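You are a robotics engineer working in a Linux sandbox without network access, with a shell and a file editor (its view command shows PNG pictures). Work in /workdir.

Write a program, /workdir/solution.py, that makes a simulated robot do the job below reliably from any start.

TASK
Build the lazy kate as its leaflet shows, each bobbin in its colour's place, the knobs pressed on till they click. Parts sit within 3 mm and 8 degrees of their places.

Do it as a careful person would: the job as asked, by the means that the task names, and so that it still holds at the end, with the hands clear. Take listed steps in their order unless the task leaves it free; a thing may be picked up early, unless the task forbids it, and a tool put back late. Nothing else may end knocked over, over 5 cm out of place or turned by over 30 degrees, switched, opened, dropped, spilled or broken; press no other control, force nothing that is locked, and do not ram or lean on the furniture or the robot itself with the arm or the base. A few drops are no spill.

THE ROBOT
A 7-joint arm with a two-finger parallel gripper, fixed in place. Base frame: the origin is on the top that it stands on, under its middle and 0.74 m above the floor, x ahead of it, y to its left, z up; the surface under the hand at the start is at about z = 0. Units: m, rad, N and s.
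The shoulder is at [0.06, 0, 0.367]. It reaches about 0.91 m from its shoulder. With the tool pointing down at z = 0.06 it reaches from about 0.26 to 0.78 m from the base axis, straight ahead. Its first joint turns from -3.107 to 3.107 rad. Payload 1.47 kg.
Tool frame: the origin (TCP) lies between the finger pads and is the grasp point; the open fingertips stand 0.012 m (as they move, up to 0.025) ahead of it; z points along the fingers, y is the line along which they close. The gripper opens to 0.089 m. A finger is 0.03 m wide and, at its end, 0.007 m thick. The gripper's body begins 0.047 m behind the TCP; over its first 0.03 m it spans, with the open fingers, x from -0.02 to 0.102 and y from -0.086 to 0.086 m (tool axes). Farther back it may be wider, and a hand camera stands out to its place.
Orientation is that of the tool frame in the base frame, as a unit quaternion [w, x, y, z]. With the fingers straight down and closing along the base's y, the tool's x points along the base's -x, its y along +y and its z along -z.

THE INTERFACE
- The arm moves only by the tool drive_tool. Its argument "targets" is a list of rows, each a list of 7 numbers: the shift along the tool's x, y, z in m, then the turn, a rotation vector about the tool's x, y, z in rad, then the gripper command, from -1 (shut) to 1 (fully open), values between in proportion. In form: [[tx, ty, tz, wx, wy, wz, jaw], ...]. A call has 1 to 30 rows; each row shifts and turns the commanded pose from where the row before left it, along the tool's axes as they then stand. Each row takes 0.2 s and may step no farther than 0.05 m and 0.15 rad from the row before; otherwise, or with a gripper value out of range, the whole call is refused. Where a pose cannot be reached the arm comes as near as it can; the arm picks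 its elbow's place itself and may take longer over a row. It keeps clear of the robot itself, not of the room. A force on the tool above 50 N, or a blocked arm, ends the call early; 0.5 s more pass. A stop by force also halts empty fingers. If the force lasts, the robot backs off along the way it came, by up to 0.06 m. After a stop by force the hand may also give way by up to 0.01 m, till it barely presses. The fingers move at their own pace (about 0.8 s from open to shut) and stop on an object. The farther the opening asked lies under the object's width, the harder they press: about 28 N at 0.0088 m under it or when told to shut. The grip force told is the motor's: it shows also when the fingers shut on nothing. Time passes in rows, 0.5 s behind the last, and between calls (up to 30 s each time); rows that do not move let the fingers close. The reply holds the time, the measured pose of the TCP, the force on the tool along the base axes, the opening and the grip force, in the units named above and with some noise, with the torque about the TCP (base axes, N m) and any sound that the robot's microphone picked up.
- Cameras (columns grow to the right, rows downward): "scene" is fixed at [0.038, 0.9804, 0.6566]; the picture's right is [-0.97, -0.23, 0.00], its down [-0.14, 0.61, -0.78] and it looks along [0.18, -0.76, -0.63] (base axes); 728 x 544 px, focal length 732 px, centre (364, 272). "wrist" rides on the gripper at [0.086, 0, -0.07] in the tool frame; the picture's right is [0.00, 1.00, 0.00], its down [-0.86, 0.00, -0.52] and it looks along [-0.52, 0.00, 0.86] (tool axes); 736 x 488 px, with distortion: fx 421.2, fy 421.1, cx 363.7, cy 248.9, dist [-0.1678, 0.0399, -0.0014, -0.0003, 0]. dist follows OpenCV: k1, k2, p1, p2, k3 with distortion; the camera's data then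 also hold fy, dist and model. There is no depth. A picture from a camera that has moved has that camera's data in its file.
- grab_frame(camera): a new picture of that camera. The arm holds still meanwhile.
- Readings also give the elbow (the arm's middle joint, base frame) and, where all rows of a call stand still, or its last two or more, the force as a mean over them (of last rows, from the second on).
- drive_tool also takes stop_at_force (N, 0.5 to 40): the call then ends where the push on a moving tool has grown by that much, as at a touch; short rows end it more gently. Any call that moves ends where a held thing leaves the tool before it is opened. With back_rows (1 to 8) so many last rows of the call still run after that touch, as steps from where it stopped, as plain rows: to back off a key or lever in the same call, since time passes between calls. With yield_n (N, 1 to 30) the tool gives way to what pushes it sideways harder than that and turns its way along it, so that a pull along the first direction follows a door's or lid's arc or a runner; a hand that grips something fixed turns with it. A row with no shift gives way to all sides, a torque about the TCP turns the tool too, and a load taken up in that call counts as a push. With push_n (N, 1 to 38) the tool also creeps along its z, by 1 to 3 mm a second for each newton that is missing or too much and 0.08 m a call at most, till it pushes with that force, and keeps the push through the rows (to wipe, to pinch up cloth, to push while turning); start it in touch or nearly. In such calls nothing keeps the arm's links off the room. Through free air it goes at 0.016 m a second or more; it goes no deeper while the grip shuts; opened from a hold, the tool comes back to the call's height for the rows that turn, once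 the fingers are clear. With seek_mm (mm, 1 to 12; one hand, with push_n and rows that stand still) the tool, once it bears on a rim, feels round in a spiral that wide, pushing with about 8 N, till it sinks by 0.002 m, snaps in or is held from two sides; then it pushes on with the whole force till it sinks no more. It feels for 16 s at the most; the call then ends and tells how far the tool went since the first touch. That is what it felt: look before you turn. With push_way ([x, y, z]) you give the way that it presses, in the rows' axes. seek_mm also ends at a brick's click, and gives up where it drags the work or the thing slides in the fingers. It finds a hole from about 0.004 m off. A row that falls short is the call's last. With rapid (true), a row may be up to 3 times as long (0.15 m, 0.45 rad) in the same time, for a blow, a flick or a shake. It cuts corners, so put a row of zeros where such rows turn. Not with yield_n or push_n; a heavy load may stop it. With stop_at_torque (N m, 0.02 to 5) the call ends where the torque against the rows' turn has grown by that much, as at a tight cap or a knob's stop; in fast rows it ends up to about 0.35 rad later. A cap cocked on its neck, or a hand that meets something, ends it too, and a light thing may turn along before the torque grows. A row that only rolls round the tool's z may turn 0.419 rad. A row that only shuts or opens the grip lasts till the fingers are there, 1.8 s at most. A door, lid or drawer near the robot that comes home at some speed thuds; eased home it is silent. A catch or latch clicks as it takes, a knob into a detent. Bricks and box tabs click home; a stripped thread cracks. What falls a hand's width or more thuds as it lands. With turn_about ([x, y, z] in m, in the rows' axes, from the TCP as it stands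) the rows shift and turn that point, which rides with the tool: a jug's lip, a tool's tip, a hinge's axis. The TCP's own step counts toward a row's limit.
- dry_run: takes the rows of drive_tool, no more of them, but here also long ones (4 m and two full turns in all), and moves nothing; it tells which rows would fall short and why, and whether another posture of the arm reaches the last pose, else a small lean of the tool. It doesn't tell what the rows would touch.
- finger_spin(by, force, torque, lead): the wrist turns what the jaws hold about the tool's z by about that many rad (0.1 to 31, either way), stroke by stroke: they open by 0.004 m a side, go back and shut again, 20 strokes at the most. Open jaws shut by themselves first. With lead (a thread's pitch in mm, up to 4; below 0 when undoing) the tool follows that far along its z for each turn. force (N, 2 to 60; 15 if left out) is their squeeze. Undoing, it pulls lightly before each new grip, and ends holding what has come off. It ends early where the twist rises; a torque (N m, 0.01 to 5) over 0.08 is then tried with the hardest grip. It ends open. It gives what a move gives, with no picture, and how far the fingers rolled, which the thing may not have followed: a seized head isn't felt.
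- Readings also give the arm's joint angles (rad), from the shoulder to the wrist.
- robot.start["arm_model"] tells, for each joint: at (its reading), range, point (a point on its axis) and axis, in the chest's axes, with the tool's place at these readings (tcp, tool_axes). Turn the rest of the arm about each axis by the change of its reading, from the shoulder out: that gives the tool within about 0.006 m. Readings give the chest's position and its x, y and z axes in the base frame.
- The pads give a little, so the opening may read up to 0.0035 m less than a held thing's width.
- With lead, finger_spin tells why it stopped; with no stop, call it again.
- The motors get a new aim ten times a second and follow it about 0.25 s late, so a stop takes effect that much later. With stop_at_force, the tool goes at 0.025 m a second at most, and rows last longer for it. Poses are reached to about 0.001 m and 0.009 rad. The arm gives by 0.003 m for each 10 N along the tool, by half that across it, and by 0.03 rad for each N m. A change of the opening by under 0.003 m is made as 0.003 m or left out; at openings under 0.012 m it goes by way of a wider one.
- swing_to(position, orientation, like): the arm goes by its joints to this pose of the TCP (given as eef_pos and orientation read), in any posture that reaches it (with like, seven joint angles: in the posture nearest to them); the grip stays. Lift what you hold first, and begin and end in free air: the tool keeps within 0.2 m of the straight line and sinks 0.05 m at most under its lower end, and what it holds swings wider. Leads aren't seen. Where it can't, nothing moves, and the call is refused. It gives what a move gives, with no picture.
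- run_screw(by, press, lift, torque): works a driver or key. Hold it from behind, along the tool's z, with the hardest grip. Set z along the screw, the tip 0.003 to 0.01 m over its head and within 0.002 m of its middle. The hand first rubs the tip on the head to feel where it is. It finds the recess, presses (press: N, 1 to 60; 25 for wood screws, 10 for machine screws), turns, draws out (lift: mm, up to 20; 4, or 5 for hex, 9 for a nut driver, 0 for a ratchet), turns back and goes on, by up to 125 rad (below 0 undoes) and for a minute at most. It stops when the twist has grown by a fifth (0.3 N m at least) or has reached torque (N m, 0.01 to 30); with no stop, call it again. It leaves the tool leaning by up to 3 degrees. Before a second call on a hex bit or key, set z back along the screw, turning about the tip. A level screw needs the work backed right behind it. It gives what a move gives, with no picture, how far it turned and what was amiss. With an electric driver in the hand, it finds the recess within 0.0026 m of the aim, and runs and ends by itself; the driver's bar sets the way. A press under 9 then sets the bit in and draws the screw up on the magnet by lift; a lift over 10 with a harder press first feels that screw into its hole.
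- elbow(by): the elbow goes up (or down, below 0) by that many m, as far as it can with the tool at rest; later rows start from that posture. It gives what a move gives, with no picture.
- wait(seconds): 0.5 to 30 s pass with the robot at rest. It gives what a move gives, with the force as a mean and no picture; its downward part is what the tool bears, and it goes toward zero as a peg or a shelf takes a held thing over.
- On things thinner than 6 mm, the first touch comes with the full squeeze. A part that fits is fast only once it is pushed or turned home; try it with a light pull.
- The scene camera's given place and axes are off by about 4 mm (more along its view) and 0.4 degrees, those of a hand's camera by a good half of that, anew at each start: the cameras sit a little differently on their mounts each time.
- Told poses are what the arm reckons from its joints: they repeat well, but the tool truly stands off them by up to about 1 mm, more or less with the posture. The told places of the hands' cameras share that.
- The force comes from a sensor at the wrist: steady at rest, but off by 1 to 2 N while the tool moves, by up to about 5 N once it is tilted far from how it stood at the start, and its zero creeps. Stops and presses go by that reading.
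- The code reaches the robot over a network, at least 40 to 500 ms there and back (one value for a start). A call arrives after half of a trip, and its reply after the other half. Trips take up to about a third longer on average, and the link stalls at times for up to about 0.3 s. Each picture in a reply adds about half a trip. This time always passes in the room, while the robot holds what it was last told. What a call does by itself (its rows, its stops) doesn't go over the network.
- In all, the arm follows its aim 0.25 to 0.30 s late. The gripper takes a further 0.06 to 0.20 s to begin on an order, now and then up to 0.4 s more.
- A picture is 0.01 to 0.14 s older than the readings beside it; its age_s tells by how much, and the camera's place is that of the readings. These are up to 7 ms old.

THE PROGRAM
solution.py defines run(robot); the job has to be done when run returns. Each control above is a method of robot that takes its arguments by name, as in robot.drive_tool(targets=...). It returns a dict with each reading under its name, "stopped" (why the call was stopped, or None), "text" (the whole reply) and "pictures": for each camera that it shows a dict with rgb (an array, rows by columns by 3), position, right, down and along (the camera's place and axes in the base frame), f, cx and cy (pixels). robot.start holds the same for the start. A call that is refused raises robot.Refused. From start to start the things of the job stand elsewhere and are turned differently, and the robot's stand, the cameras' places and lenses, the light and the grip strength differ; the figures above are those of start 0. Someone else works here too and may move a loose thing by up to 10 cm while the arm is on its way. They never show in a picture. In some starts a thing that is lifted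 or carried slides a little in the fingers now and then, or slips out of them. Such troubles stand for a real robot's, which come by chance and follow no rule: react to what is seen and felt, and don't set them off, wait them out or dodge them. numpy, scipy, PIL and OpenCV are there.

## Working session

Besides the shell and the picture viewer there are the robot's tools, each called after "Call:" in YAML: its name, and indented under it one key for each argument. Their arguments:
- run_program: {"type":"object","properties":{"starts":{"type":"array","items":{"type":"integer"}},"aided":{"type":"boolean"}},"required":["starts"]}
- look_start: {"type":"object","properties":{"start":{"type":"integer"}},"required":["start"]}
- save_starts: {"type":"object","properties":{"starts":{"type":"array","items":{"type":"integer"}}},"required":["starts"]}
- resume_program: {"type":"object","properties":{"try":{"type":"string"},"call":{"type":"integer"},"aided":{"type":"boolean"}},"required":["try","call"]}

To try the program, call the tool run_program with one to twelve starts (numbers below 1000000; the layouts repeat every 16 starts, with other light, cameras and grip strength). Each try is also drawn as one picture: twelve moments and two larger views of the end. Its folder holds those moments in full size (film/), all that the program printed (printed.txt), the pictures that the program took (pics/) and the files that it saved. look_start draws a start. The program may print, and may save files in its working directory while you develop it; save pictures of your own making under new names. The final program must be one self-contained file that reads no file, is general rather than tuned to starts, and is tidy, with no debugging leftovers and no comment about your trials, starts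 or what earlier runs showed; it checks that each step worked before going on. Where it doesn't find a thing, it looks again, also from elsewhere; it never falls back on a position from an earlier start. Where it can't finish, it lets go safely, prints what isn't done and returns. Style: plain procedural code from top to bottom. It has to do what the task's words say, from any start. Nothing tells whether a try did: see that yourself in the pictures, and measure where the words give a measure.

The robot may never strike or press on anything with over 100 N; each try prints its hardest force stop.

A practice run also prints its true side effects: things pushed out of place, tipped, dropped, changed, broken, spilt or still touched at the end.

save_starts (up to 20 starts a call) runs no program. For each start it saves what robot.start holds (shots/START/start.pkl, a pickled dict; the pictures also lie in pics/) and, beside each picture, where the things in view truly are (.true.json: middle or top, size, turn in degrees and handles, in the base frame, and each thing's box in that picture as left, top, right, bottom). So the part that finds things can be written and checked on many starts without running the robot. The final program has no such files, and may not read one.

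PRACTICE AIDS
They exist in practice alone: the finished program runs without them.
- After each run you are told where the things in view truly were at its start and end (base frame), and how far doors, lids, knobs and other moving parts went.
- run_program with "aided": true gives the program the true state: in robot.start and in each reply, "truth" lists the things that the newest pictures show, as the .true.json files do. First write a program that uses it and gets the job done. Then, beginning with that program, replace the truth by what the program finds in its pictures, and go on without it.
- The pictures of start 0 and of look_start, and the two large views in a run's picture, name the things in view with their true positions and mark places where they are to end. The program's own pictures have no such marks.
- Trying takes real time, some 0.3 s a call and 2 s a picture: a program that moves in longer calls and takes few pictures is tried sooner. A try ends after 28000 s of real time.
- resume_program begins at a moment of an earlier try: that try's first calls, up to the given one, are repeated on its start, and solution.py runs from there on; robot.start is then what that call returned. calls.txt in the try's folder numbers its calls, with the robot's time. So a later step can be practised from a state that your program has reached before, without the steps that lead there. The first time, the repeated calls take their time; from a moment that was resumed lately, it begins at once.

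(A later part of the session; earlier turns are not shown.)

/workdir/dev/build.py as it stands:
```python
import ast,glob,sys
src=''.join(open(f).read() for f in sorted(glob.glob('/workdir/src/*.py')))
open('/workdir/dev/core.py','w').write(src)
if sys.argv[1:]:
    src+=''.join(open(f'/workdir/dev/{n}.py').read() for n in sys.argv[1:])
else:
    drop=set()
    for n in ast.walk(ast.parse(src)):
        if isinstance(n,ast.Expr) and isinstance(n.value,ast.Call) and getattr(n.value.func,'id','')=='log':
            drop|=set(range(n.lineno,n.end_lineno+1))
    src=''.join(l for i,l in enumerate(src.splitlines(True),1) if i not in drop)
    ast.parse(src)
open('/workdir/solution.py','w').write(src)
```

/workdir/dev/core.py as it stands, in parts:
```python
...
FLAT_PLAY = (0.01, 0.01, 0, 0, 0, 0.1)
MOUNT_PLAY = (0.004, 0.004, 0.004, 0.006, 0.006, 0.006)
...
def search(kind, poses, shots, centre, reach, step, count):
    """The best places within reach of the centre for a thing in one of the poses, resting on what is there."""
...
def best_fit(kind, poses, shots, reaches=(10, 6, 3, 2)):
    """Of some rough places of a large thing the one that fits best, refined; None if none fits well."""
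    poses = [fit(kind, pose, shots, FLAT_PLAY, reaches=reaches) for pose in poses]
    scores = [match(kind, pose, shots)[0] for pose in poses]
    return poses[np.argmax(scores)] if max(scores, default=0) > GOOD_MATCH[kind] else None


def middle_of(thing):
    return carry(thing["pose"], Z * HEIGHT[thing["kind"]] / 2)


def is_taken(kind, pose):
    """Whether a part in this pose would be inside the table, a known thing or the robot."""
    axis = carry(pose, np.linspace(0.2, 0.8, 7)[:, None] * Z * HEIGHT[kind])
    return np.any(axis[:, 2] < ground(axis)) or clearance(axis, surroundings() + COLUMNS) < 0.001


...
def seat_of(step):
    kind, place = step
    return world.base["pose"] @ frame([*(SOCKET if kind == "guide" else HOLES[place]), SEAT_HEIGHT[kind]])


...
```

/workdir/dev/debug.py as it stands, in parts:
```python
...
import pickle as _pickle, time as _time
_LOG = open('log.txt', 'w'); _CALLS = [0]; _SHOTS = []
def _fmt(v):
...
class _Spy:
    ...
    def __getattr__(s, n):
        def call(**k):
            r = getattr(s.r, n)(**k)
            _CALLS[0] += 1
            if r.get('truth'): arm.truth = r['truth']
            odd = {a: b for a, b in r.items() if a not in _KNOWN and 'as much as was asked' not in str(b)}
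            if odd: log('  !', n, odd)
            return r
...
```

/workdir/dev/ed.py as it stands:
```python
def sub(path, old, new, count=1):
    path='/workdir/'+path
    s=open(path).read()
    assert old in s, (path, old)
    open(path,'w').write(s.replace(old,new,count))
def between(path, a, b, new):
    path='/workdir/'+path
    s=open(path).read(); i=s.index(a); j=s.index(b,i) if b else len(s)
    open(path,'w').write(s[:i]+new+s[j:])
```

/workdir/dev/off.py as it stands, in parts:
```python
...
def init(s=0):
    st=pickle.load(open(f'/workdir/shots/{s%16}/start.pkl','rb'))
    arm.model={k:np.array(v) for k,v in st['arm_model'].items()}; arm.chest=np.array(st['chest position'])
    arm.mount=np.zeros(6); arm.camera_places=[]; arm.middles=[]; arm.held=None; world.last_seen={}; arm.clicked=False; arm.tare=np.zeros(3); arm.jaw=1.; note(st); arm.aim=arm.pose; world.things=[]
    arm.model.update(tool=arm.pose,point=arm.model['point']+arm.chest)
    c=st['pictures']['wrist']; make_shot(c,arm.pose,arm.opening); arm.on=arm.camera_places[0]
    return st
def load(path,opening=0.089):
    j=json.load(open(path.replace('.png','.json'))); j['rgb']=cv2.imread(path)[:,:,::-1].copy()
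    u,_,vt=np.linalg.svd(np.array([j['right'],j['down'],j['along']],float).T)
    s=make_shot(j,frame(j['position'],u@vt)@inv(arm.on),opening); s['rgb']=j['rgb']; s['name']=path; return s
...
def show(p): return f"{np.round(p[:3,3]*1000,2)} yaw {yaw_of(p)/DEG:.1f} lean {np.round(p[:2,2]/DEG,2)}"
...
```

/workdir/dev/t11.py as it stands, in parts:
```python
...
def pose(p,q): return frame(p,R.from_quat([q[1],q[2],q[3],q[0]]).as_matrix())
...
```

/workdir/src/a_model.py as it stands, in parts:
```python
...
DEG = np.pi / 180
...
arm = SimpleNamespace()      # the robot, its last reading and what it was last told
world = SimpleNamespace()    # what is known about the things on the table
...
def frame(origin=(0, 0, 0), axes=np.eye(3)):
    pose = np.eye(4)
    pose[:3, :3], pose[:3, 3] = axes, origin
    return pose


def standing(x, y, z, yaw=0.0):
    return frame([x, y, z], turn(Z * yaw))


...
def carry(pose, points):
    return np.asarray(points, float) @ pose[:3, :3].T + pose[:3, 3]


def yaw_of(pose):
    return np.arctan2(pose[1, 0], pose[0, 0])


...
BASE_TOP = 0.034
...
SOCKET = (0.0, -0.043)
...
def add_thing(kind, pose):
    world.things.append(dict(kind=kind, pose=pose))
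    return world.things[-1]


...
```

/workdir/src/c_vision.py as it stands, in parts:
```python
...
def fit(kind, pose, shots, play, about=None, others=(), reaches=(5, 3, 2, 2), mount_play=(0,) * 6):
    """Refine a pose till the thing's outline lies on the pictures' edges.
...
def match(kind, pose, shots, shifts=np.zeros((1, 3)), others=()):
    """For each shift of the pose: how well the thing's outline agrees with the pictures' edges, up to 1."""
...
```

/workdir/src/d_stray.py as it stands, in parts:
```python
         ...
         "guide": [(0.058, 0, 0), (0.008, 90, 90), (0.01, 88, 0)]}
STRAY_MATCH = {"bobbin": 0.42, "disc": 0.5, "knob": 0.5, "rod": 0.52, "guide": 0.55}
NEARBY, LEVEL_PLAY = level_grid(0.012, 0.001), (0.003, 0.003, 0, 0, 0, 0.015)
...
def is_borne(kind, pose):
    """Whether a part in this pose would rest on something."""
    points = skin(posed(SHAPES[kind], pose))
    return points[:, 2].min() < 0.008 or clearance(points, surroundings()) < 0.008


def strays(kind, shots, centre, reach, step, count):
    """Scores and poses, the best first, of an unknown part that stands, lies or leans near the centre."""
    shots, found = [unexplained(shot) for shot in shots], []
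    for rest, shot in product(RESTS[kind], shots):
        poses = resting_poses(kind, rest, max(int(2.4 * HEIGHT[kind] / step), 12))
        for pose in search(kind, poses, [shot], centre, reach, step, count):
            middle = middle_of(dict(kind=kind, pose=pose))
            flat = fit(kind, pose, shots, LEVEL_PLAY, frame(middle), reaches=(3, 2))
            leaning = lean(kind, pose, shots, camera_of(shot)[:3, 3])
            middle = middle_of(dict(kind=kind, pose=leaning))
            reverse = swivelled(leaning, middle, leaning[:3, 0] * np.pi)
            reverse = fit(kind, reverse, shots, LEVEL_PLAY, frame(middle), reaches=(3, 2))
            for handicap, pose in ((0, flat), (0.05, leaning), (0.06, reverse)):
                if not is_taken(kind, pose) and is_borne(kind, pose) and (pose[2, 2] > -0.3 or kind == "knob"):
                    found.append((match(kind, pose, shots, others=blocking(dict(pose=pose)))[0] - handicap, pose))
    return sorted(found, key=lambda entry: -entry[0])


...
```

View /workdir/runs/026_start206/film.png

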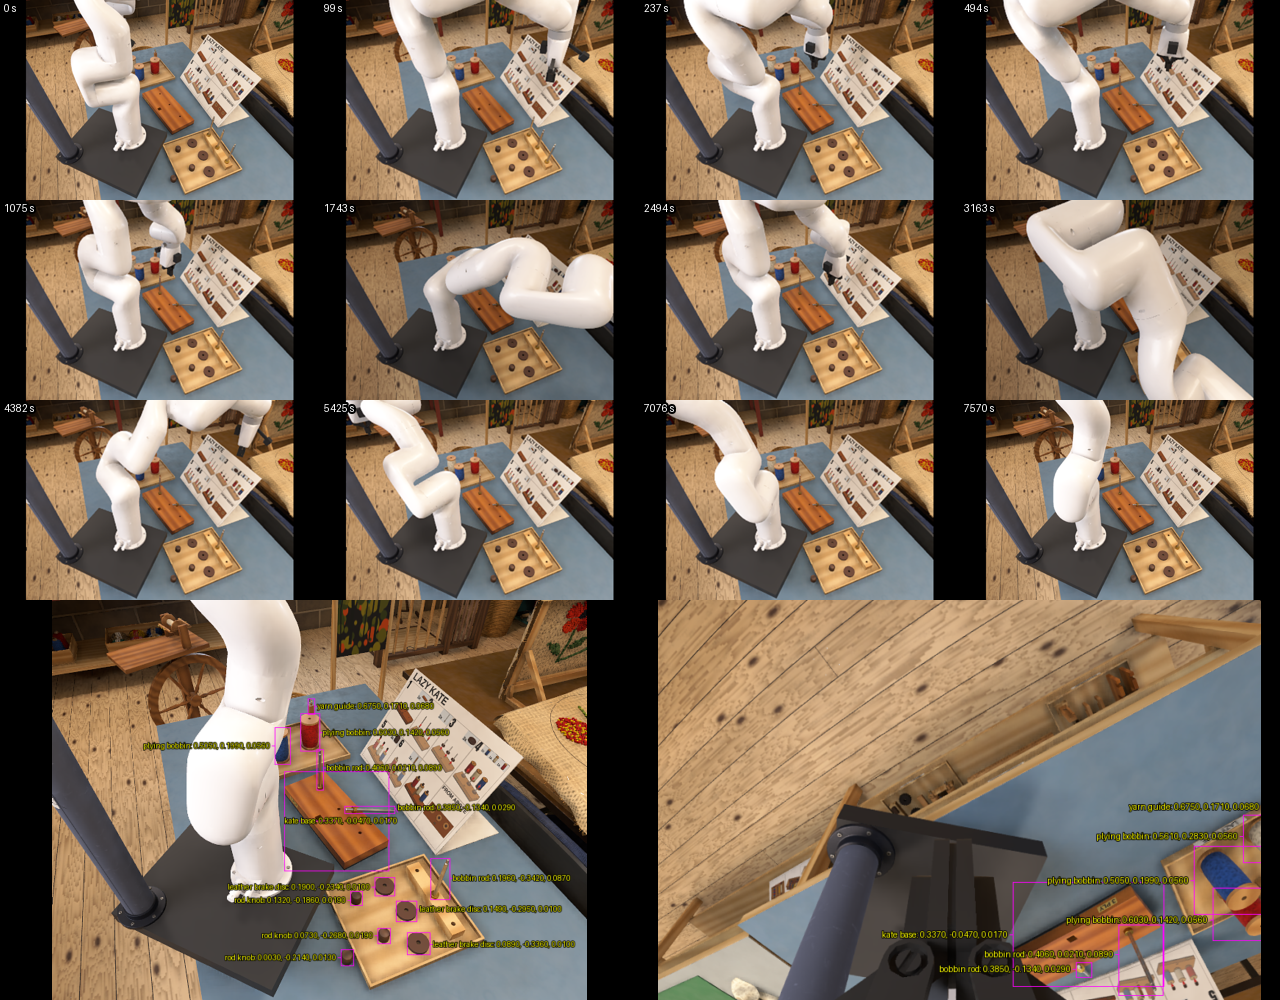

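```bash
cd /workdir && ls runs/026_start206 && ls runs/026_start206/pics | wc -l && ls runs/026_start206/film && grep -n -i "left the tool\|thud\|heard" runs/026_start206/calls.txt | head; sed -n 60,110p runs/026_start206/calls.txt | cut -c1-200; cat dev/off.py; cat dev/mkres.py
```

```text
calls.txt
film
film.png
pics
printed.txt
solution.py
1240
00_0s.png
01_99s.png
02_237s.png
03_494s.png
04_1075s.png
05_1743s.png
06_2494s.png
07_3163s.png
08_4382s.png
09_5425s.png
10_7076s.png
11_7570s.png
60 182.0 s drive_tool
61 183.3 s drive_tool
62 185.9 s swing_to
63 186.2 s grab_frame
64 188.6 s drive_tool
65 188.9 s grab_frame
66 192.1 s drive_tool
67 193.3 s drive_tool
68 198.1 s drive_tool
69 199.6 s drive_tool
70 201.2 s drive_tool
71 203.3 s drive_tool
72 203.6 s grab_frame
73 206.7 s swing_to
74 207.0 s grab_frame
75 208.4 s drive_tool
76 212.4 s drive_tool
77 213.7 s drive_tool
78 215.6 s drive_tool
79 217.2 s drive_tool
80 218.6 s drive_tool
81 220.1 s swing_to
82 222.6 s swing_to
83 222.9 s grab_frame
84 225.0 s drive_tool
85 226.8 s drive_tool
86 228.6 s swing_to
87 231.0 s swing_to
88 231.2 s grab_frame
89 236.7 s drive_tool
90 237.0 s grab_frame
91 242.5 s drive_tool
92 242.7 s grab_frame
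93 245.2 s swing_to
94 245.4 s grab_frame
95 249.1 s drive_tool
96 249.4 s grab_frame
97 253.0 s drive_tool
98 253.3 s grab_frame
99 256.4 s swing_to
100 258.3 s swing_to
101 258.6 s grab_frame
102 264.0 s drive_tool
103 264.3 s grab_frame
104 269.8 s drive_tool
105 270.1 s grab_frame
106 274.3 s drive_tool
107 274.5 s grab_frame
108 278.2 s drive_tool
109 278.4 s grab_frame
110 282.1 s drive_tool
import sys,json,pickle,glob,time; sys.path.insert(0,'/workdir/dev')
from core import *
import core
def init(s=0):
    st=pickle.load(open(f'/workdir/shots/{s%16}/start.pkl','rb'))
    arm.model={k:np.array(v) for k,v in st['arm_model'].items()}; arm.chest=np.array(st['chest position'])
    arm.mount=np.zeros(6); arm.camera_places=[]; arm.middles=[]; arm.held=None; world.last_seen={}; arm.clicked=False; arm.tare=np.zeros(3); arm.jaw=1.; note(st); arm.aim=arm.pose; world.things=[]
    arm.model.update(tool=arm.pose,point=arm.model['point']+arm.chest)
    c=st['pictures']['wrist']; make_shot(c,arm.pose,arm.opening); arm.on=arm.camera_places[0]
    return st
def load(path,opening=0.089):
    j=json.load(open(path.replace('.png','.json'))); j['rgb']=cv2.imread(path)[:,:,::-1].copy()
    u,_,vt=np.linalg.svd(np.array([j['right'],j['down'],j['along']],float).T)
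    s=make_shot(j,frame(j['position'],u@vt)@inv(arm.on),opening); s['rgb']=j['rgb']; s['name']=path; return s
def draw(shot,items,scale=1,crop=None,others=()):
    im=np.clip(shot['image'],0,255).astype(np.uint8)[:,:,::-1].copy()
    im=cv2.resize(im,None,fx=scale,fy=scale,interpolation=cv2.INTER_CUBIC); allp=[]
    cs,_=cv2.findContours(cv2.resize(shot['clear'],None,fx=scale,fy=scale,interpolation=0),cv2.RETR_LIST,cv2.CHAIN_APPROX_NONE); cv2.drawContours(im,cs,-1,(255,0,255),1)
    for kind,pose in items:
        p,n=outline(kind,pose,shot,others); uv=(project(shot,p)+0.5)*scale-0.5; allp.append(uv)
        for u in uv: cv2.circle(im,(int(u[0]*16),int(u[1]*16)),16,(0,255,0),-1,cv2.LINE_AA,4)
    if crop:
        a=np.vstack(allp); c=np.clip((a.min(0)+a.max(0))/2,crop/2,np.array(im.shape[1::-1])-crop/2).astype(int); im=im[c[1]-crop//2:c[1]+crop//2,c[0]-crop//2:c[0]+crop//2]
    return im
def tile(ims,cols,path='/workdir/dev/a.png'):
    H=max(i.shape[0] for i in ims); W=max(i.shape[1] for i in ims); ims=[cv2.copyMakeBorder(i,0,H-i.shape[0],0,W-i.shape[1],0) for i in ims]
    while len(ims)%cols: ims.append(ims[0]*0)
    cv2.imwrite(path,np.vstack([np.hstack(ims[i:i+cols]) for i in range(0,len(ims),cols)]))
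def show(p): return f"{np.round(p[:3,3]*1000,2)} yaw {yaw_of(p)/DEG:.1f} lean {np.round(p[:2,2]/DEG,2)}"
RUNS={int(d.split('start')[1])%16:d for d in glob.glob('/workdir/runs/00[78]_start*')}
def truth(s):
    T={}
    for f in glob.glob(f'/workdir/shots/{s%16}/pics/*.true.json'):
        for t in json.load(open(f))['things']:
            n=t['name'].split()[-1]; T[(n,tuple(t['centre']))]=dict(kind=n,pose=standing(*t['centre'][:2],t['foot_top_z'][0],t['yaw']*DEG))
    return list(T.values())
def survey_set(s):
    init(s); d=RUNS[s]; p=pickle.load(open(d+'/survey.pkl','rb')); arm.mount=p['mount']
    return p['base'],[load(f) for f in sorted(glob.glob(d+'/pics/*_wrist.png'))[1:]]
def true_world(s):
    base,sh=survey_set(s); T=truth(s); world.barred=[]
    world.things=[t for t in T if t['kind'] in HEIGHT]; world.base=add_thing('base',base)
    rods=all_of('rod'); P=np.array([r['pose'][:2,3] for r in rods]); yaw=yaw_of(rods[0]['pose'])
    add_thing('rack',standing(*P.mean(0),0.006,yaw)); add_thing('tray',standing(*P.mean(0),0,yaw)@frame([0,-.08,0]))
    g=all_of('guide')[0]['pose']; add_thing('holder',shifted(g,-Z*.004)); add_thing('tray',shifted(g,-Z*.01)@frame([.062,-.075,0]))
    lf=[t for t in T if t['kind']=='leaflet']
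    add_thing('leaflet',lf[0]['pose']@frame([0,-0.0965,0]) if lf else base@frame([0,.175,0]))

def run_shots(d):
    S=pickle.load(open(f'/workdir/runs/{d}/shots.pkl','rb')); F=sorted(glob.glob(f'/workdir/runs/{d}/pics/*_wrist.png'),key=lambda f:int(f.split('/')[-1].split('_')[0]))[-len(S):]
    for s,f in zip(S,F): s['file']=f
    return S
def get(s):
    arm.mount=s['mount']; arm.camera_places=[]; arm.held=None
    j=json.load(open(s['file'].replace('.png','.json'))); j['rgb']=cv2.imread(s['file'])[:,:,::-1].copy()
    return make_shot(j,s['pose'],s['opening'])
def held_sets(runs,kind=None):
    for d in runs:
        S=run_shots(d)
        for i,s in enumerate(S):
            if s['held'] and not S[i-1]['held'] and i+1<len(S) and S[i+1]['held'] and kind in (None,s['held']):
                yield d,s,[dict(x,told=inv(x['tool'])@x['told'],load=[]) for x in (get(s),get(S[i+1]))]
def restore(d,call):
    S=run_shots(d); s=[x for x in S if x['call']<=call][-1]
    world.things=[dict(t) for t in s['things']]; world.base=all_of('base')[0]; world.barred=[]; world.built={}; world.done=set(); arm.mount=s['mount']
    for step in STEPS:
        for p in all_of(step[0]):
            if norm((p['pose'] - seat_of(step))[:3, 3]) < 0.004: world.built[step] = p
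    return s
def describe(part,plan,shorts=(0,)):
    cost,hold,gap,goal=plan
    if hold is None: return 'none'
    tool=part['pose']@inv(hold); c2,g2=plan_placing(part,hold,goal,shorts); t2=g2@inv(hold)
    return f"{cost:.1f} tilt {np.degrees(np.arctan2(-hold[0,2],-hold[2,2])):.0f} tip {(carry(inv(hold),[0,0,fingertip(WIDTH[part['kind']])]))[2]*1000:.0f} aside {hold[0,3]*1000:.0f} ring {abs(hold[1,0]):.0f} gap {gap*1000:.0f} | take tw {to_polar(tool)[3]/DEG:.0f} reach {np.round(reach_for(tool),3)} rc {reach_cost(tool):.1f} | put {c2:.1f} tw {to_polar(t2)[3]/DEG:.0f} reach {np.round(reach_for(t2),3)} rc {reach_cost(t2):.1f} at {np.round(g2[:3,3],3)}"
"""usage: mkres.py run call exp  -> builds solution.py that restores the state of the last shot at or before call and runs dev/exp.py's experiment(robot)"""
import sys,pickle,base64,subprocess,numpy as np
sys.path.insert(0,'/workdir/dev')
run,call,exp=sys.argv[1],int(sys.argv[2]),sys.argv[3]
S=pickle.load(open(f'/workdir/runs/{run}/shots.pkl','rb'))
i=max(k for k,s in enumerate(S) if s['call']<=call); s=dict(S[i]); s.pop('truth')
if s['held'] and i+1<len(S): s['hold']=S[i+1]['hold'] if not S[i+1]['held'] else s['hold']
st=pickle.load(open('/workdir/shots/0/start.pkl','rb')); st={k:v for k,v in st.items() if k!='pictures'}
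subprocess.run(['python3','/workdir/dev/build.py','debug'])
blob=base64.b64encode(pickle.dumps((s,st))).decode()
open('/workdir/solution.py','a').write(f'''
import base64 as _b
def restore(robot):
    s, st = _pickle.loads(_b.b64decode("{blob}"))
    now = robot.start
    class R:
        start = st; Refused = robot.Refused
        def __getattr__(self, n): return getattr(robot, n)
    begin(R()); _CALLS[0] = {call}
    note(now); arm.aim = arm.pose; arm.mount = s['mount']; world.things = s['things']; world.base = all_of('base')[0]; world.surveyed = True
    world.colours = [np.array(c, float) for c in ((170, 40, 40), (200, 190, 160), (40, 60, 130))]
    for step in STEPS:
        for p in all_of(step[0]):
            if norm((p['pose'] - seat_of(step))[:3, 3]) < 0.004: world.built[step] = p; world.done.add(step)
    order_jaws(arm.opening)
    if s['held']:
        arm.held = loose(s['held'])[0] if len(loose(s['held'])) == 1 else min(loose(s['held']), key=lambda p: plan_direct(p, p["pose"], [q for q in STEPS if q not in world.done][0])[0])
        arm.hold = s['hold']; arm.jaw = -1.0
'''+open(f'/workdir/dev/{exp}.py').read()+'''
def run(robot):
    try: restore(robot); experiment()
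    except Exception:
        import traceback; log('CRASH', traceback.format_exc()[-900:])
''')
```

```bash
cd /workdir && ls runs/026_start206/pics/*_wrist.png | sort -V | sed -n 24,60p | xargs -n1 basename | tr '\n' ' '; sed -n 110,135p runs/026_start206/calls.txt | tr '\n' ';'; cat runs/026_start206/pics/000_wrist.json | head -c 900; python3 - <<'E'
import glob,cv2,numpy as np
F=sorted(glob.glob('/workdir/runs/026_start206/pics/*_wrist.png'),key=lambda f:int(f.split('/')[-1].split('_')[0]))
ims=[]
for i,f in enumerate(F[28:52],28):
    im=cv2.resize(cv2.imread(f),None,fx=.45,fy=.45,interpolation=cv2.INTER_AREA); cv2.putText(im,f'{i} '+f.split('/')[-1][:4],(3,15),0,.5,(0,255,0),1); ims.append(im)
cv2.imwrite('/workdir/dev/a.png',np.vstack([np.hstack(ims[i:i+4]) for i in range(0,24,4)]))
E
```

```text
061_wrist.png 064_wrist.png 068_wrist.png 079_wrist.png 081_wrist.png 089_wrist.png 091_wrist.png 101_wrist.png 107_wrist.png 109_wrist.png 112_wrist.png 114_wrist.png 116_wrist.png 119_wrist.png 122_wrist.png 124_wrist.png 127_wrist.png 129_wrist.png 131_wrist.png 133_wrist.png 136_wrist.png 138_wrist.png 140_wrist.png 143_wrist.png 145_wrist.png 147_wrist.png 150_wrist.png 152_wrist.png 154_wrist.png 157_wrist.png 159_wrist.png 161_wrist.png 164_wrist.png 166_wrist.png 168_wrist.png 171_wrist.png 173_wrist.png 110 282.1 s drive_tool;111 282.4 s grab_frame;112 286.7 s drive_tool;113 287.0 s grab_frame;114 292.0 s drive_tool;115 292.3 s grab_frame;116 297.3 s drive_tool;117 297.6 s grab_frame;118 329.3 s swing_to;119 329.7 s grab_frame;120 333.4 s drive_tool;121 333.6 s grab_frame;122 337.3 s drive_tool;123 337.6 s grab_frame;124 369.5 s drive_tool;125 369.8 s grab_frame;126 373.5 s drive_tool;127 373.7 s grab_frame;128 377.4 s drive_tool;129 377.7 s grab_frame;130 410.2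 s swing_to;131 410.5 s grab_frame;132 416.3 s drive_tool;133 416.6 s grab_frame;134 421.7 s drive_tool;135 421.9 s grab_frame;{"position": [0.3044, 0.2279, 0.3276], "right": [-0.0006, 1.0, 0.0007], "down": [0.8541, 0.0002, 0.5201], "along": [0.5201, 0.001, -0.8541], "f": 421.2, "cx": 363.7, "cy": 248.9, "fy": 421.1, "dist": [-0.1678, 0.0399, -0.0014, -0.0003, 0], "model": "radial", "age_s": 0.035}
```

View /workdir/dev/a.png

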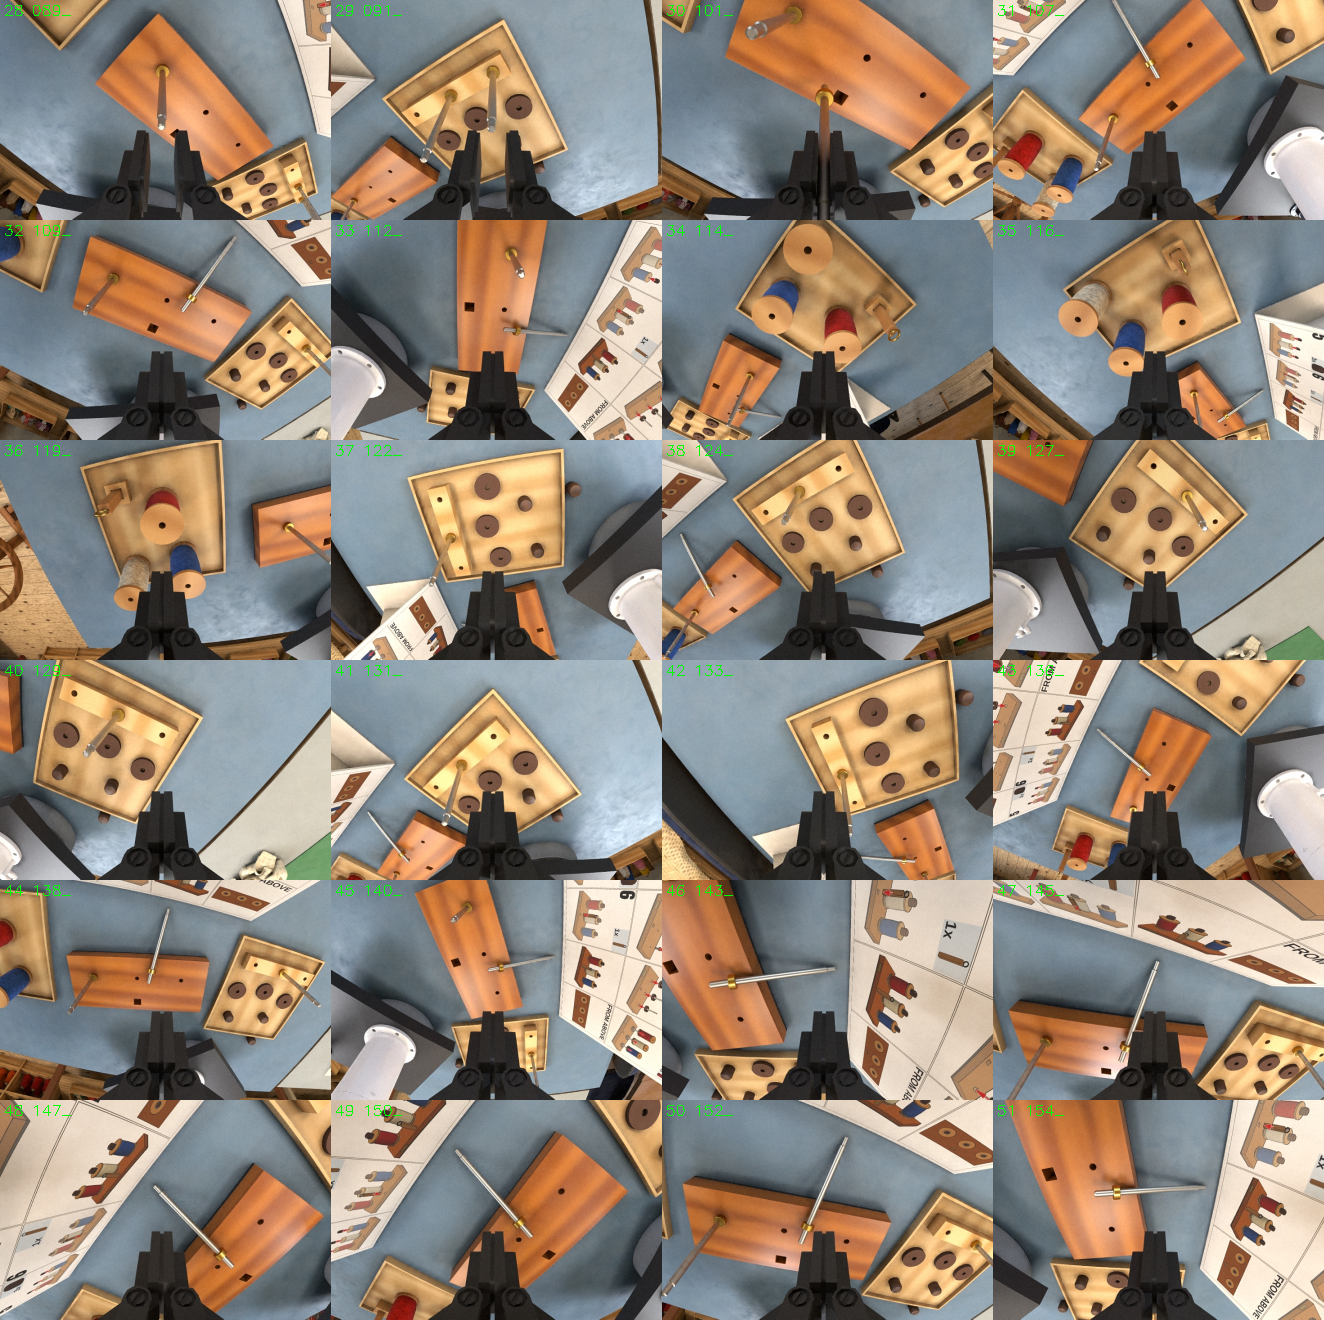

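```bash
cd /workdir && ls -ld --time-style=full-iso runs/026_* | cut -c30-; for s in 201 204 205; do echo $s; ls -l --time-style=full-iso runs/026_start$s/film.png | cut -c30-; done; cat > dev/t206.py <<'E'
from off import *
init(0); d='/workdir/runs/026_start206'
F=sorted(glob.glob(d+'/pics/*_wrist.png'),key=lambda f:int(f.split('/')[-1].split('_')[0]))
base=standing(.337,-.047,0,-125*DEG); world.base=add_thing('base',base); world.barred=[]
sh=[load(F[i],0.0) for i in (31,32,33,43,44,45,46,47,48)]
for _ in range(2): base=fit('base',base,sh,FLAT_PLAY,reaches=(10,8,5,3,2),mount_play=MOUNT_PLAY)
world.base['pose']=base; print(show(base),match('base',base,sh),arm.mount*1000)
add_thing('rod',seat_of(('rod',0)))
poses=[standing(0,0,0,yaw_of(base)+a*DEG) for a in range(-24,25,3)]
lf=best_fit('leaflet',search('leaflet',poses,sh[:6],carry(base,[0,.19,.05]),.1,.005,3),sh[:6]); print(lf is not None and show(lf)); add_thing('leaflet',lf)
pickle.dump((world.things,arm.mount),open('/tmp/w206.pkl','wb'))
t=time.time()
for s,p in strays('rod',sh[3:6],np.array([.33,-.06,0]),.22,.003,2)[:4]: print('far',round(s,2),np.round(middle_of(dict(kind='rod',pose=p))*1000),np.round(p[:3,2],2))
print(time.time()-t)
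for s,p in strays('rod',sh[6:9],np.array([.385,-.134,.03]),.02,.0016,1)[:4]: print('near',round(s,2),np.round(middle_of(dict(kind='rod',pose=p))*1000),np.round(p[:3,2],2))
E
cd dev && python3 t206.py; cd .. && python3 - <<'E'
import sys; sys.path.insert(0,'dev')
from ed import *
sub('src/d_stray.py','''                if not is_taken(kind, pose) and is_borne(kind, pose) and (pose[2, 2] > -0.3 or kind == "knob"):''','''                if not is_taken(kind, pose) and is_borne(kind, pose) and pose[2, 2] >= LOWEST_AXIS[kind]:''')
sub('src/d_stray.py','''STRAY_MATCH =''','''# How far down a part's axis may point. Discs and bobbins are the same either way up.
LOWEST_AXIS = {"rod": -0.8, "disc": -0.3, "bobbin": -0.3, "knob": -np.inf, "guide": -0.8}
STRAY_MATCH =''')
E
python3 dev/build.py && cd dev && python3 t206.py
```

```text
 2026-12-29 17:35:19.368135294 +0000 runs/026_start200
 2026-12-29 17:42:28.976153414 +0000 runs/026_start201
 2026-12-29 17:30:37.460123404 +0000 runs/026_start202
 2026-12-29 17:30:33.348123230 +0000 runs/026_start203
 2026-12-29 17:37:39.780141217 +0000 runs/026_start204
 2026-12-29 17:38:43.580143908 +0000 runs/026_start205
 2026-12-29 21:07:10.792671441 +0000 runs/026_start206
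 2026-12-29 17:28:11.264117238 +0000 runs/026_start207
201
632 1970-01-01 00:00:00.000000000 +0000 runs/026_start201/film.png
204
422 1970-01-01 00:00:00.000000000 +0000 runs/026_start204/film.png
205
507 1970-01-01 00:00:00.000000000 +0000 runs/026_start205/film.png
[336.8  -48.63   0.  ] yaw -125.1 lean [0. 0.] [0.86208503] [ 1.3959214   0.15089085  2.21622884 -2.43460954 -0.78624484 -0.72192864]
[ 475.21 -174.08    0.  ] yaw -134.5 lean [0. 0.]
far 0.48 [ 257. -244.    7.] [ 0.69 -0.72 -0.05]
far 0.46 [ 279. -265.    7.] [-0.71  0.7  -0.05]
far 0.44 [ 257. -243.    7.] [ 0.71 -0.71  0.02]
far 0.44 [486.  98.  11.] [ 0.72 -0.69  0.07]
78.90824913978577
near 0.32 [ 384. -135.   28.] [-0.62  0.7   0.35]
near 0.29 [ 384. -135.   29.] [-0.62  0.71  0.33]
near 0.28 [ 384. -135.   29.] [-0.62  0.71  0.33]
[336.8  -48.63   0.  ] yaw -125.1 lean [0. 0.] [0.86208503] [ 1.3959214   0.15089085  2.21622884 -2.43460954 -0.78624484 -0.72192864]
[ 475.21 -174.08    0.  ] yaw -134.5 lean [0. 0.]
far 0.48 [ 257. -244.    7.] [ 0.69 -0.72 -0.05]
far 0.46 [ 279. -265.    7.] [-0.71  0.7  -0.05]
far 0.44 [ 257. -243.    7.] [ 0.71 -0.71  0.02]
far 0.44 [486.  98.  11.] [ 0.72 -0.69  0.07]
71.70005488395691
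near 0.69 [ 385. -135.   28.] [ 0.63 -0.7  -0.35]
near 0.66 [ 385. -135.   29.] [ 0.63 -0.71 -0.33]
near 0.65 [ 385. -135.   29.] [ 0.63 -0.71 -0.33]
near 0.32 [ 384. -135.   28.] [-0.62  0.7   0.35]
```

```bash
cd /workdir && python3 - <<'E'
import glob,cv2,numpy as np
ims=[]
for s in (201,204):
    F=sorted(glob.glob(f'/workdir/runs/026_start{s}/pics/*_wrist.png'),key=lambda f:int(f.split('/')[-1].split('_')[0]))
    print(s,len(F))
    for i in range(len(F)-60,len(F),5):
        f=F[i]; im=cv2.resize(cv2.imread(f),None,fx=.45,fy=.45,interpolation=cv2.INTER_AREA); cv2.putText(im,f'{s} {i} '+f.split('/')[-1][:4],(3,15),0,.5,(0,255,0),1); ims.append(im)
cv2.imwrite('/workdir/dev/b.png',np.vstack([np.hstack(ims[i:i+4]) for i in range(0,24,4)]))
E
```

```text
201 133
204 136
```

View /workdir/dev/b.png

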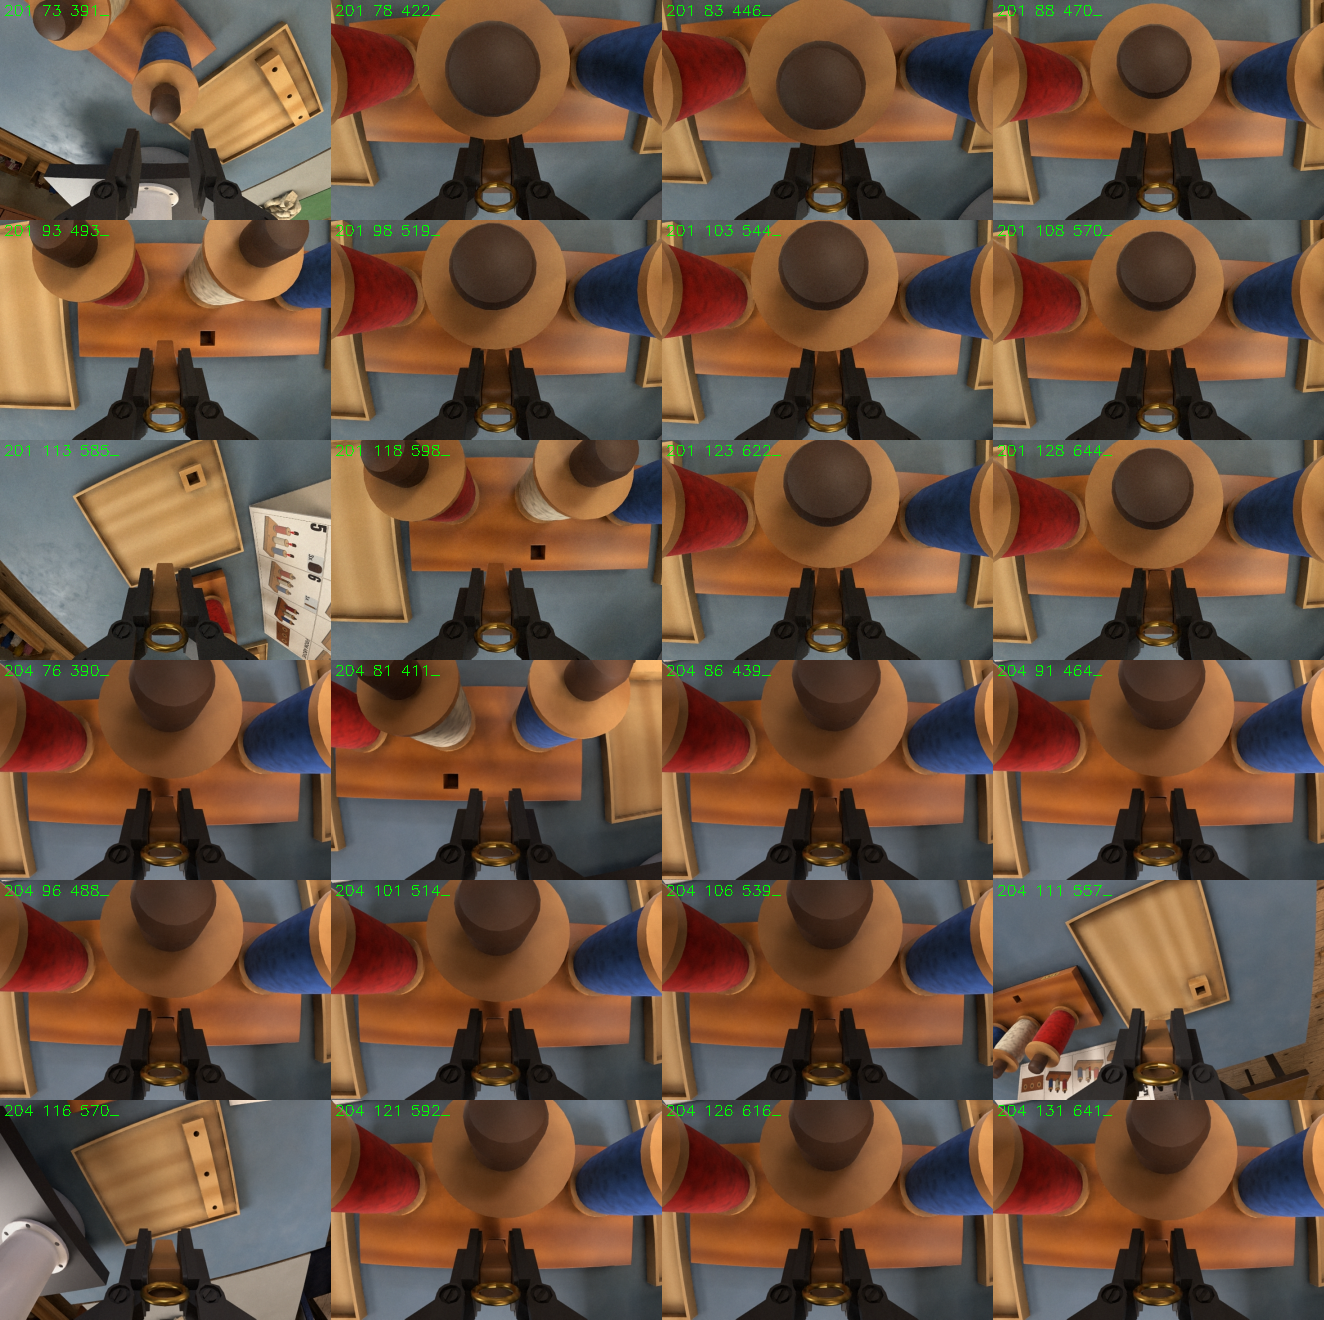

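```bash
cd /workdir && cat > dev/tg.py <<'E'
from off import *
for s,b in ((201,(.426,.027,-139)),(204,(.292,.313,-95))):
    init(0); d=f'/workdir/runs/026_start{s}'
    F=sorted(glob.glob(d+'/pics/*_wrist.png'),key=lambda f:int(f.split('/')[-1].split('_')[0]))
    base=standing(b[0],b[1],0,b[2]*DEG)@frame([*SOCKET,BASE_TOP])
    print(s)
    for i in range(72,len(F)):
        j=json.load(open(F[i].replace('.png','.json')))
        u,_,vt=np.linalg.svd(np.array([j['right'],j['down'],j['along']],float).T)
        tool=inv(base)@frame(j['position'],u@vt)@inv(arm.on)
        if norm(tool[:2,3])<.09: print(' ',i,np.round(carry(tool,Z*.07)*1000,1),np.round(tool[:3,2],3),round(yaw_of(tool)/DEG,1))
E
cd dev && python3 tg.py; cd ..; python3 dev/build.py debug; cat dev/stats.py
```

```text
201
  75 [-46.7  -8.4  44.2] [ 0.002  0.258 -0.966] 89.9
  76 [52.8 -8.7 43.5] [-0.001  0.258 -0.966] 90.1
  77 [ 4.3 19.3 23.7] [ 0.01   0.266 -0.964] 89.8
  78 [ 3.6 21.4 27.1] [ 0.003  0.275 -0.961] 89.7
  79 [ 3.5 20.7 22.9] [ 0.005  0.283 -0.959] 89.7
  80 [ 4.5 18.9 25.1] [ 0.001  0.254 -0.967] 89.8
  81 [-46.2  -0.   48.5] [ 0.004  0.296 -0.955] 89.8
  82 [53.9 -0.3 48.2] [ 0.004  0.295 -0.955] 89.8
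  83 [ 4.3 23.4 30.2] [-0.     0.252 -0.968] 89.7
  84 [ 3.2 43.9 29.3] [-0.002  0.537 -0.844] 89.7
  85 [ 3.6 27.6 28.5] [-0.     0.323 -0.946] 89.8
  86 [ 4.9 40.5 28. ] [-0.001  0.492 -0.87 ] 89.7
  87 [ 3.7 35.5 36. ] [ 0.     0.419 -0.908] 89.7
  88 [ 4.  36.  35.4] [ 0.001  0.427 -0.904] 89.8
  89 [ 3.7 34.7 27.5] [ 0.001  0.427 -0.904] 89.8
  90 [ 3.6 36.3 28.8] [ 0.002  0.434 -0.901] 89.8
  91 [ 3.6 36.9 29.7] [ 0.003  0.443 -0.897] 89.8
  92 [ 3.9 38.2 35. ] [ 0.004  0.45  -0.893] 89.9
  93 [-46.4  12.4  48.2] [ 0.004  0.45  -0.893] 89.9
  94 [53.6 11.6 47.7] [ 0.004  0.45  -0.893] 89.9
  95 [ 4.1 25.6 28.5] [-0.001  0.3   -0.954] 89.8
  96 [ 4.  20.6 22.4] [-0.001  0.293 -0.956] 89.9
  97 [ 3.9 35.9 26.8] [-0.004  0.466 -0.885] 89.8
  98 [ 3.2 29.8 27.5] [-0.004  0.399 -0.917] 89.8
  99 [ 3.8 31.5 26.6] [-0.004  0.399 -0.917] 89.9
  100 [ 4.4 36.8 34.2] [ 0.001  0.438 -0.899] 90.0
  101 [ 3.2 34.  27.3] [ 0.001  0.438 -0.899] 90.0
  102 [ 4.8 32.4 32.9] [-0.001  0.41  -0.912] 89.9
  103 [ 3.6 31.3 25.7] [-0.002  0.41  -0.912] 89.9
  104 [ 3.9 33.3 26. ] [-0.002  0.41  -0.912] 89.9
  105 [ 3.9 35.5 26.1] [ 0.004  0.456 -0.89 ] 89.9
  106 [ 4.1 29.7 25.5] [ 0.007  0.412 -0.911] 90.1
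  107 [ 4.4 29.4 26.7] [ 0.002  0.376 -0.926] 90.0
  108 [ 3.8 35.6 31.2] [ 0.006  0.447 -0.895] 89.9
  109 [-61.5   1.6 153.5] [ 0.147  0.096 -0.985] -147.5
  118 [-46.4   8.6  51.1] [ 0.006  0.405 -0.914] 89.8
  119 [53.3  8.3 51.1] [ 0.006  0.405 -0.914] 89.8
  120 [ 3.4 27.7 29. ] [ 0.001  0.322 -0.947] 89.8
  121 [ 3.5 40.7 27.7] [ 0.002  0.491 -0.871] 89.8
  122 [ 4.2 34.8 28.7] [ 0.002  0.444 -0.896] 89.9
  123 [ 3.3 30.3 26.3] [ 0.006  0.412 -0.911] 90.0
  124 [-46.7   7.2  48.4] [ 0.006  0.385 -0.923] 89.7
  125 [53.2  7.  49.8] [ 0.005  0.382 -0.924] 89.6
  126 [ 3.3 27.5 28.4] [ 0.006  0.325 -0.946] 89.8
  127 [ 3.4 37.8 30.3] [ 0.006  0.526 -0.851] 89.7
  128 [ 4.3 31.8 30.3] [ 0.002  0.418 -0.908] 89.7
  129 [ 3.6 31.  27.8] [ 0.002  0.419 -0.908] 89.7
  130 [ 3.4 29.1 79.9] [-0.001  0.403 -0.915] 89.6
  131 [  4.6  54.6 212.5] [-0.009  0.263 -0.965] 92.8
  132 [ -4.8  42.3 212.7] [-0.255 -0.054 -0.966] -167.3
204
  74 [-53.   12.7  48. ] [ 0.01   0.5   -0.866] 90.0
  75 [47.5 12.1 48.1] [ 0.007  0.5   -0.866] 89.9
  76 [-1.7 35.1 28.2] [ 0.008  0.506 -0.863] 90.0
  77 [-3.  34.9 28. ] [ 0.006  0.499 -0.867] 89.9
  78 [-2.8 35.  27.9] [ 0.006  0.499 -0.867] 89.9
  79 [-2.4 36.1 27.5] [ 0.006  0.499 -0.867] 89.9
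  80 [-52.3  13.9  49.2] [ 0.006  0.499 -0.867] 89.9
  81 [48.1 13.3 48.9] [ 0.006  0.498 -0.867] 89.9
  82 [-2.5 36.7 28.3] [ 0.007  0.505 -0.863] 89.9
  83 [-1.4 35.2 28.3] [ 0.007  0.505 -0.863] 90.0
  84 [-2.  34.8 25.7] [ 0.007  0.505 -0.863] 89.9
  85 [-2.  35.7 26.2] [ 0.002  0.515 -0.857] 89.7
  86 [-3.4 36.  26.7] [ 0.002  0.514 -0.858] 89.7
  87 [-1.8 36.2 31. ] [ 0.005  0.505 -0.863] 89.9
  88 [-2.7 35.1 26.6] [ 0.005  0.505 -0.863] 89.9
  89 [-2.2 36.2 27.9] [ 0.     0.514 -0.858] 89.7
  90 [-3.1 35.6 28. ] [ 0.     0.514 -0.858] 89.7
  91 [-1.6 35.  27.6] [ 0.     0.514 -0.858] 89.7
  92 [-52.9  14.9  48.7] [ 0.003  0.512 -0.859] 90.0
  93 [47.2 15.2 48. ] [ 0.003  0.511 -0.859] 89.9
  94 [-2.2 36.4 28.1] [ 0.003  0.511 -0.859] 89.9
  95 [-2.6 36.5 27.3] [ 0.003  0.511 -0.859] 89.9
  96 [-2.7 35.4 28.5] [ 0.003  0.511 -0.859] 90.0
  97 [-3.9 35.8 28.1] [ 0.003  0.511 -0.859] 89.9
  98 [-2.4 37.4 27.7] [ 0.002  0.512 -0.859] 89.8
  99 [-3.  36.7 28.4] [ 0.001  0.512 -0.859] 89.8
  100 [-3.5 36.9 27.9] [ 0.001  0.512 -0.859] 89.8
  101 [-0.9 36.8 28.4] [ 0.002  0.512 -0.859] 89.9
  102 [-4.1 37.9 27.7] [ 0.001  0.512 -0.859] 89.8
  103 [-2.  38.2 28.1] [ 0.004  0.519 -0.855] 89.9
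  104 [-1.5 35.4 28.3] [ 0.004  0.519 -0.855] 89.9
  105 [-2.8 36.7 27.5] [-0.002  0.529 -0.849] 89.7
  106 [-1.6 36.5 27.2] [-0.002  0.528 -0.849] 89.7
  107 [-3.2 38.3 27.2] [-0.002  0.529 -0.849] 89.7
  110 [-28.6   1.1 163.9] [-0.002  0.002 -1.   ] -121.9
  117 [-53.2  16.5  48.7] [ 0.003  0.531 -0.848] 90.0
  118 [47.2 16.4 48.7] [ 0.003  0.529 -0.848] 90.0
  119 [-2.5 37.8 28. ] [ 0.003  0.53  -0.848] 90.0
  120 [-2.6 36.4 28. ] [ 0.003  0.529 -0.848] 90.0
  121 [-3.  37.3 27.9] [ 0.003  0.53  -0.848] 90.0
  122 [-3.5 37.7 28.3] [ 0.003  0.53  -0.848] 90.0
  123 [-52.3  18.   48.9] [-0.001  0.53  -0.848] 89.9
  124 [48.1 17.6 48.7] [-0.     0.53  -0.848] 90.0
  125 [-2.8 38.3 28.1] [-0.     0.53  -0.848] 89.9
  126 [-1.7 37.  28.1] [-0.001  0.529 -0.848] 89.9
  127 [-3.  37.  27.3] [-0.     0.53  -0.848] 89.9
  128 [-2.6 37.  28.2] [-0.001  0.53  -0.848] 89.9
  129 [-0.3 38.2 28.3] [ 0.     0.53  -0.848] 89.9
  130 [-2.4 36.5 28.4] [-0.001  0.53  -0.848] 89.9
  131 [-3.8 38.2 28.5] [-0.001  0.53  -0.848] 89.9
  132 [-1.9 38.8 28.6] [-0.     0.53  -0.848] 89.9
  133 [-0.8 37.2 86.9] [-0.002  0.53  -0.848] 89.9
  134 [ -2.8  56.9 212.8] [-0.035  0.257 -0.966] 98.3
  135 [-10.7  43.4 213.2] [-0.247 -0.077 -0.966] -161.8
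import sys,glob,re,collections
runs=[d for p in sys.argv[1:] for d in sorted(glob.glob(f'/workdir/runs/{p}*'))]
for d in runs:
    cur=None; n=collections.OrderedDict(); extra=[]
    for l in open(d+'/log.txt'):
        m=re.search(r"STEP \('(\w+)', (\d)\)",l)
        if m: cur=m.group(1)[0]+m.group(2); n.setdefault(cur,0)
        if ' probe ' in l: n[cur]+=1
        if 'TROUBLE' in l: extra.append(f"{cur}:"+l.split('TROUBLE')[1].strip()[:38])
        if 'leant' in l or 'CRASH' in l or 'thud' in l: extra.append(f"{cur}:!"+l.split('] ',1)[1].strip()[:70])
    print(d.split('/')[-1], ' '.join(f'{k}={v}' for k,v in n.items() if v!=1), '|', '; '.join(extra)[:400])
```

```bash
cd /workdir && python3 - <<'E'
import sys; sys.path.insert(0,'dev')
from ed import *
sub('dev/debug.py','''            _CALLS[0] += 1
''','''            _CALLS[0] += 1
            if r['time_s'] > _LIMIT[0]: raise RuntimeError('time cap')
''')
sub('dev/debug.py','''_CALLS = [0];''','''_CALLS = [0]; _LIMIT = [2200];''')
E
python3 dev/build.py debug; python3 - <<'E'
import json,glob
f=glob.glob('/workdir/shots/9/pics/*.true.json')[0]
print([t for t in json.load(open(f))['things'] if 'guide' in t['name']])
E
ls dev
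```

```text
[{'name': 'yarn guide', 'centre': [0.73, 0.224, 0.068], 'size': [0.018, 0.016, 0.116], 'yaw': -136.0, 'tilt': 0, 'foot_top_z': [0.01, 0.126], 'box': [661, 347, 719, 416]}]
a.png
b.png
build.py
c.png
cam.py
core.py
core_old.py
debug.py
dropper.py
drops.py
e_drift.py
e_margin.py
e_seek.py
e_stuck.py
ed.py
exp_head.py
gather.py
holds.py
knob.png
lib0.py
lint.py
m_scene0.png
m_scene1.png
m_scene2.png
m_scene3.png
m_wrist0.png
m_wrist1.png
m_wrist2.png
m_wrist3.png
mkres.py
mont.py
mount0.npy
moved.py
o016.png
o019.png
off.py
reach.py
rod.png
slipper.py
stats.py
t1.py
t10.py
t11.py
t12.py
t13.py
t14.py
t15.py
t16.py
t17.py
t18.py
t2.py
t20.py
t206.py
t21.py
t22.py
t23.py
t24.py
t25.py
t26.py
t27.py
t28.py
t29.py
t3.py
t30.py
t31.py
t32.py
t33.py
t34.py
t35.py
t36.py
t37.py
t38.py
t39.py
t4.py
t5.py
t6.py
t7.py
t8.py
t9.py
tg.py
tile.py
vis0.py
```

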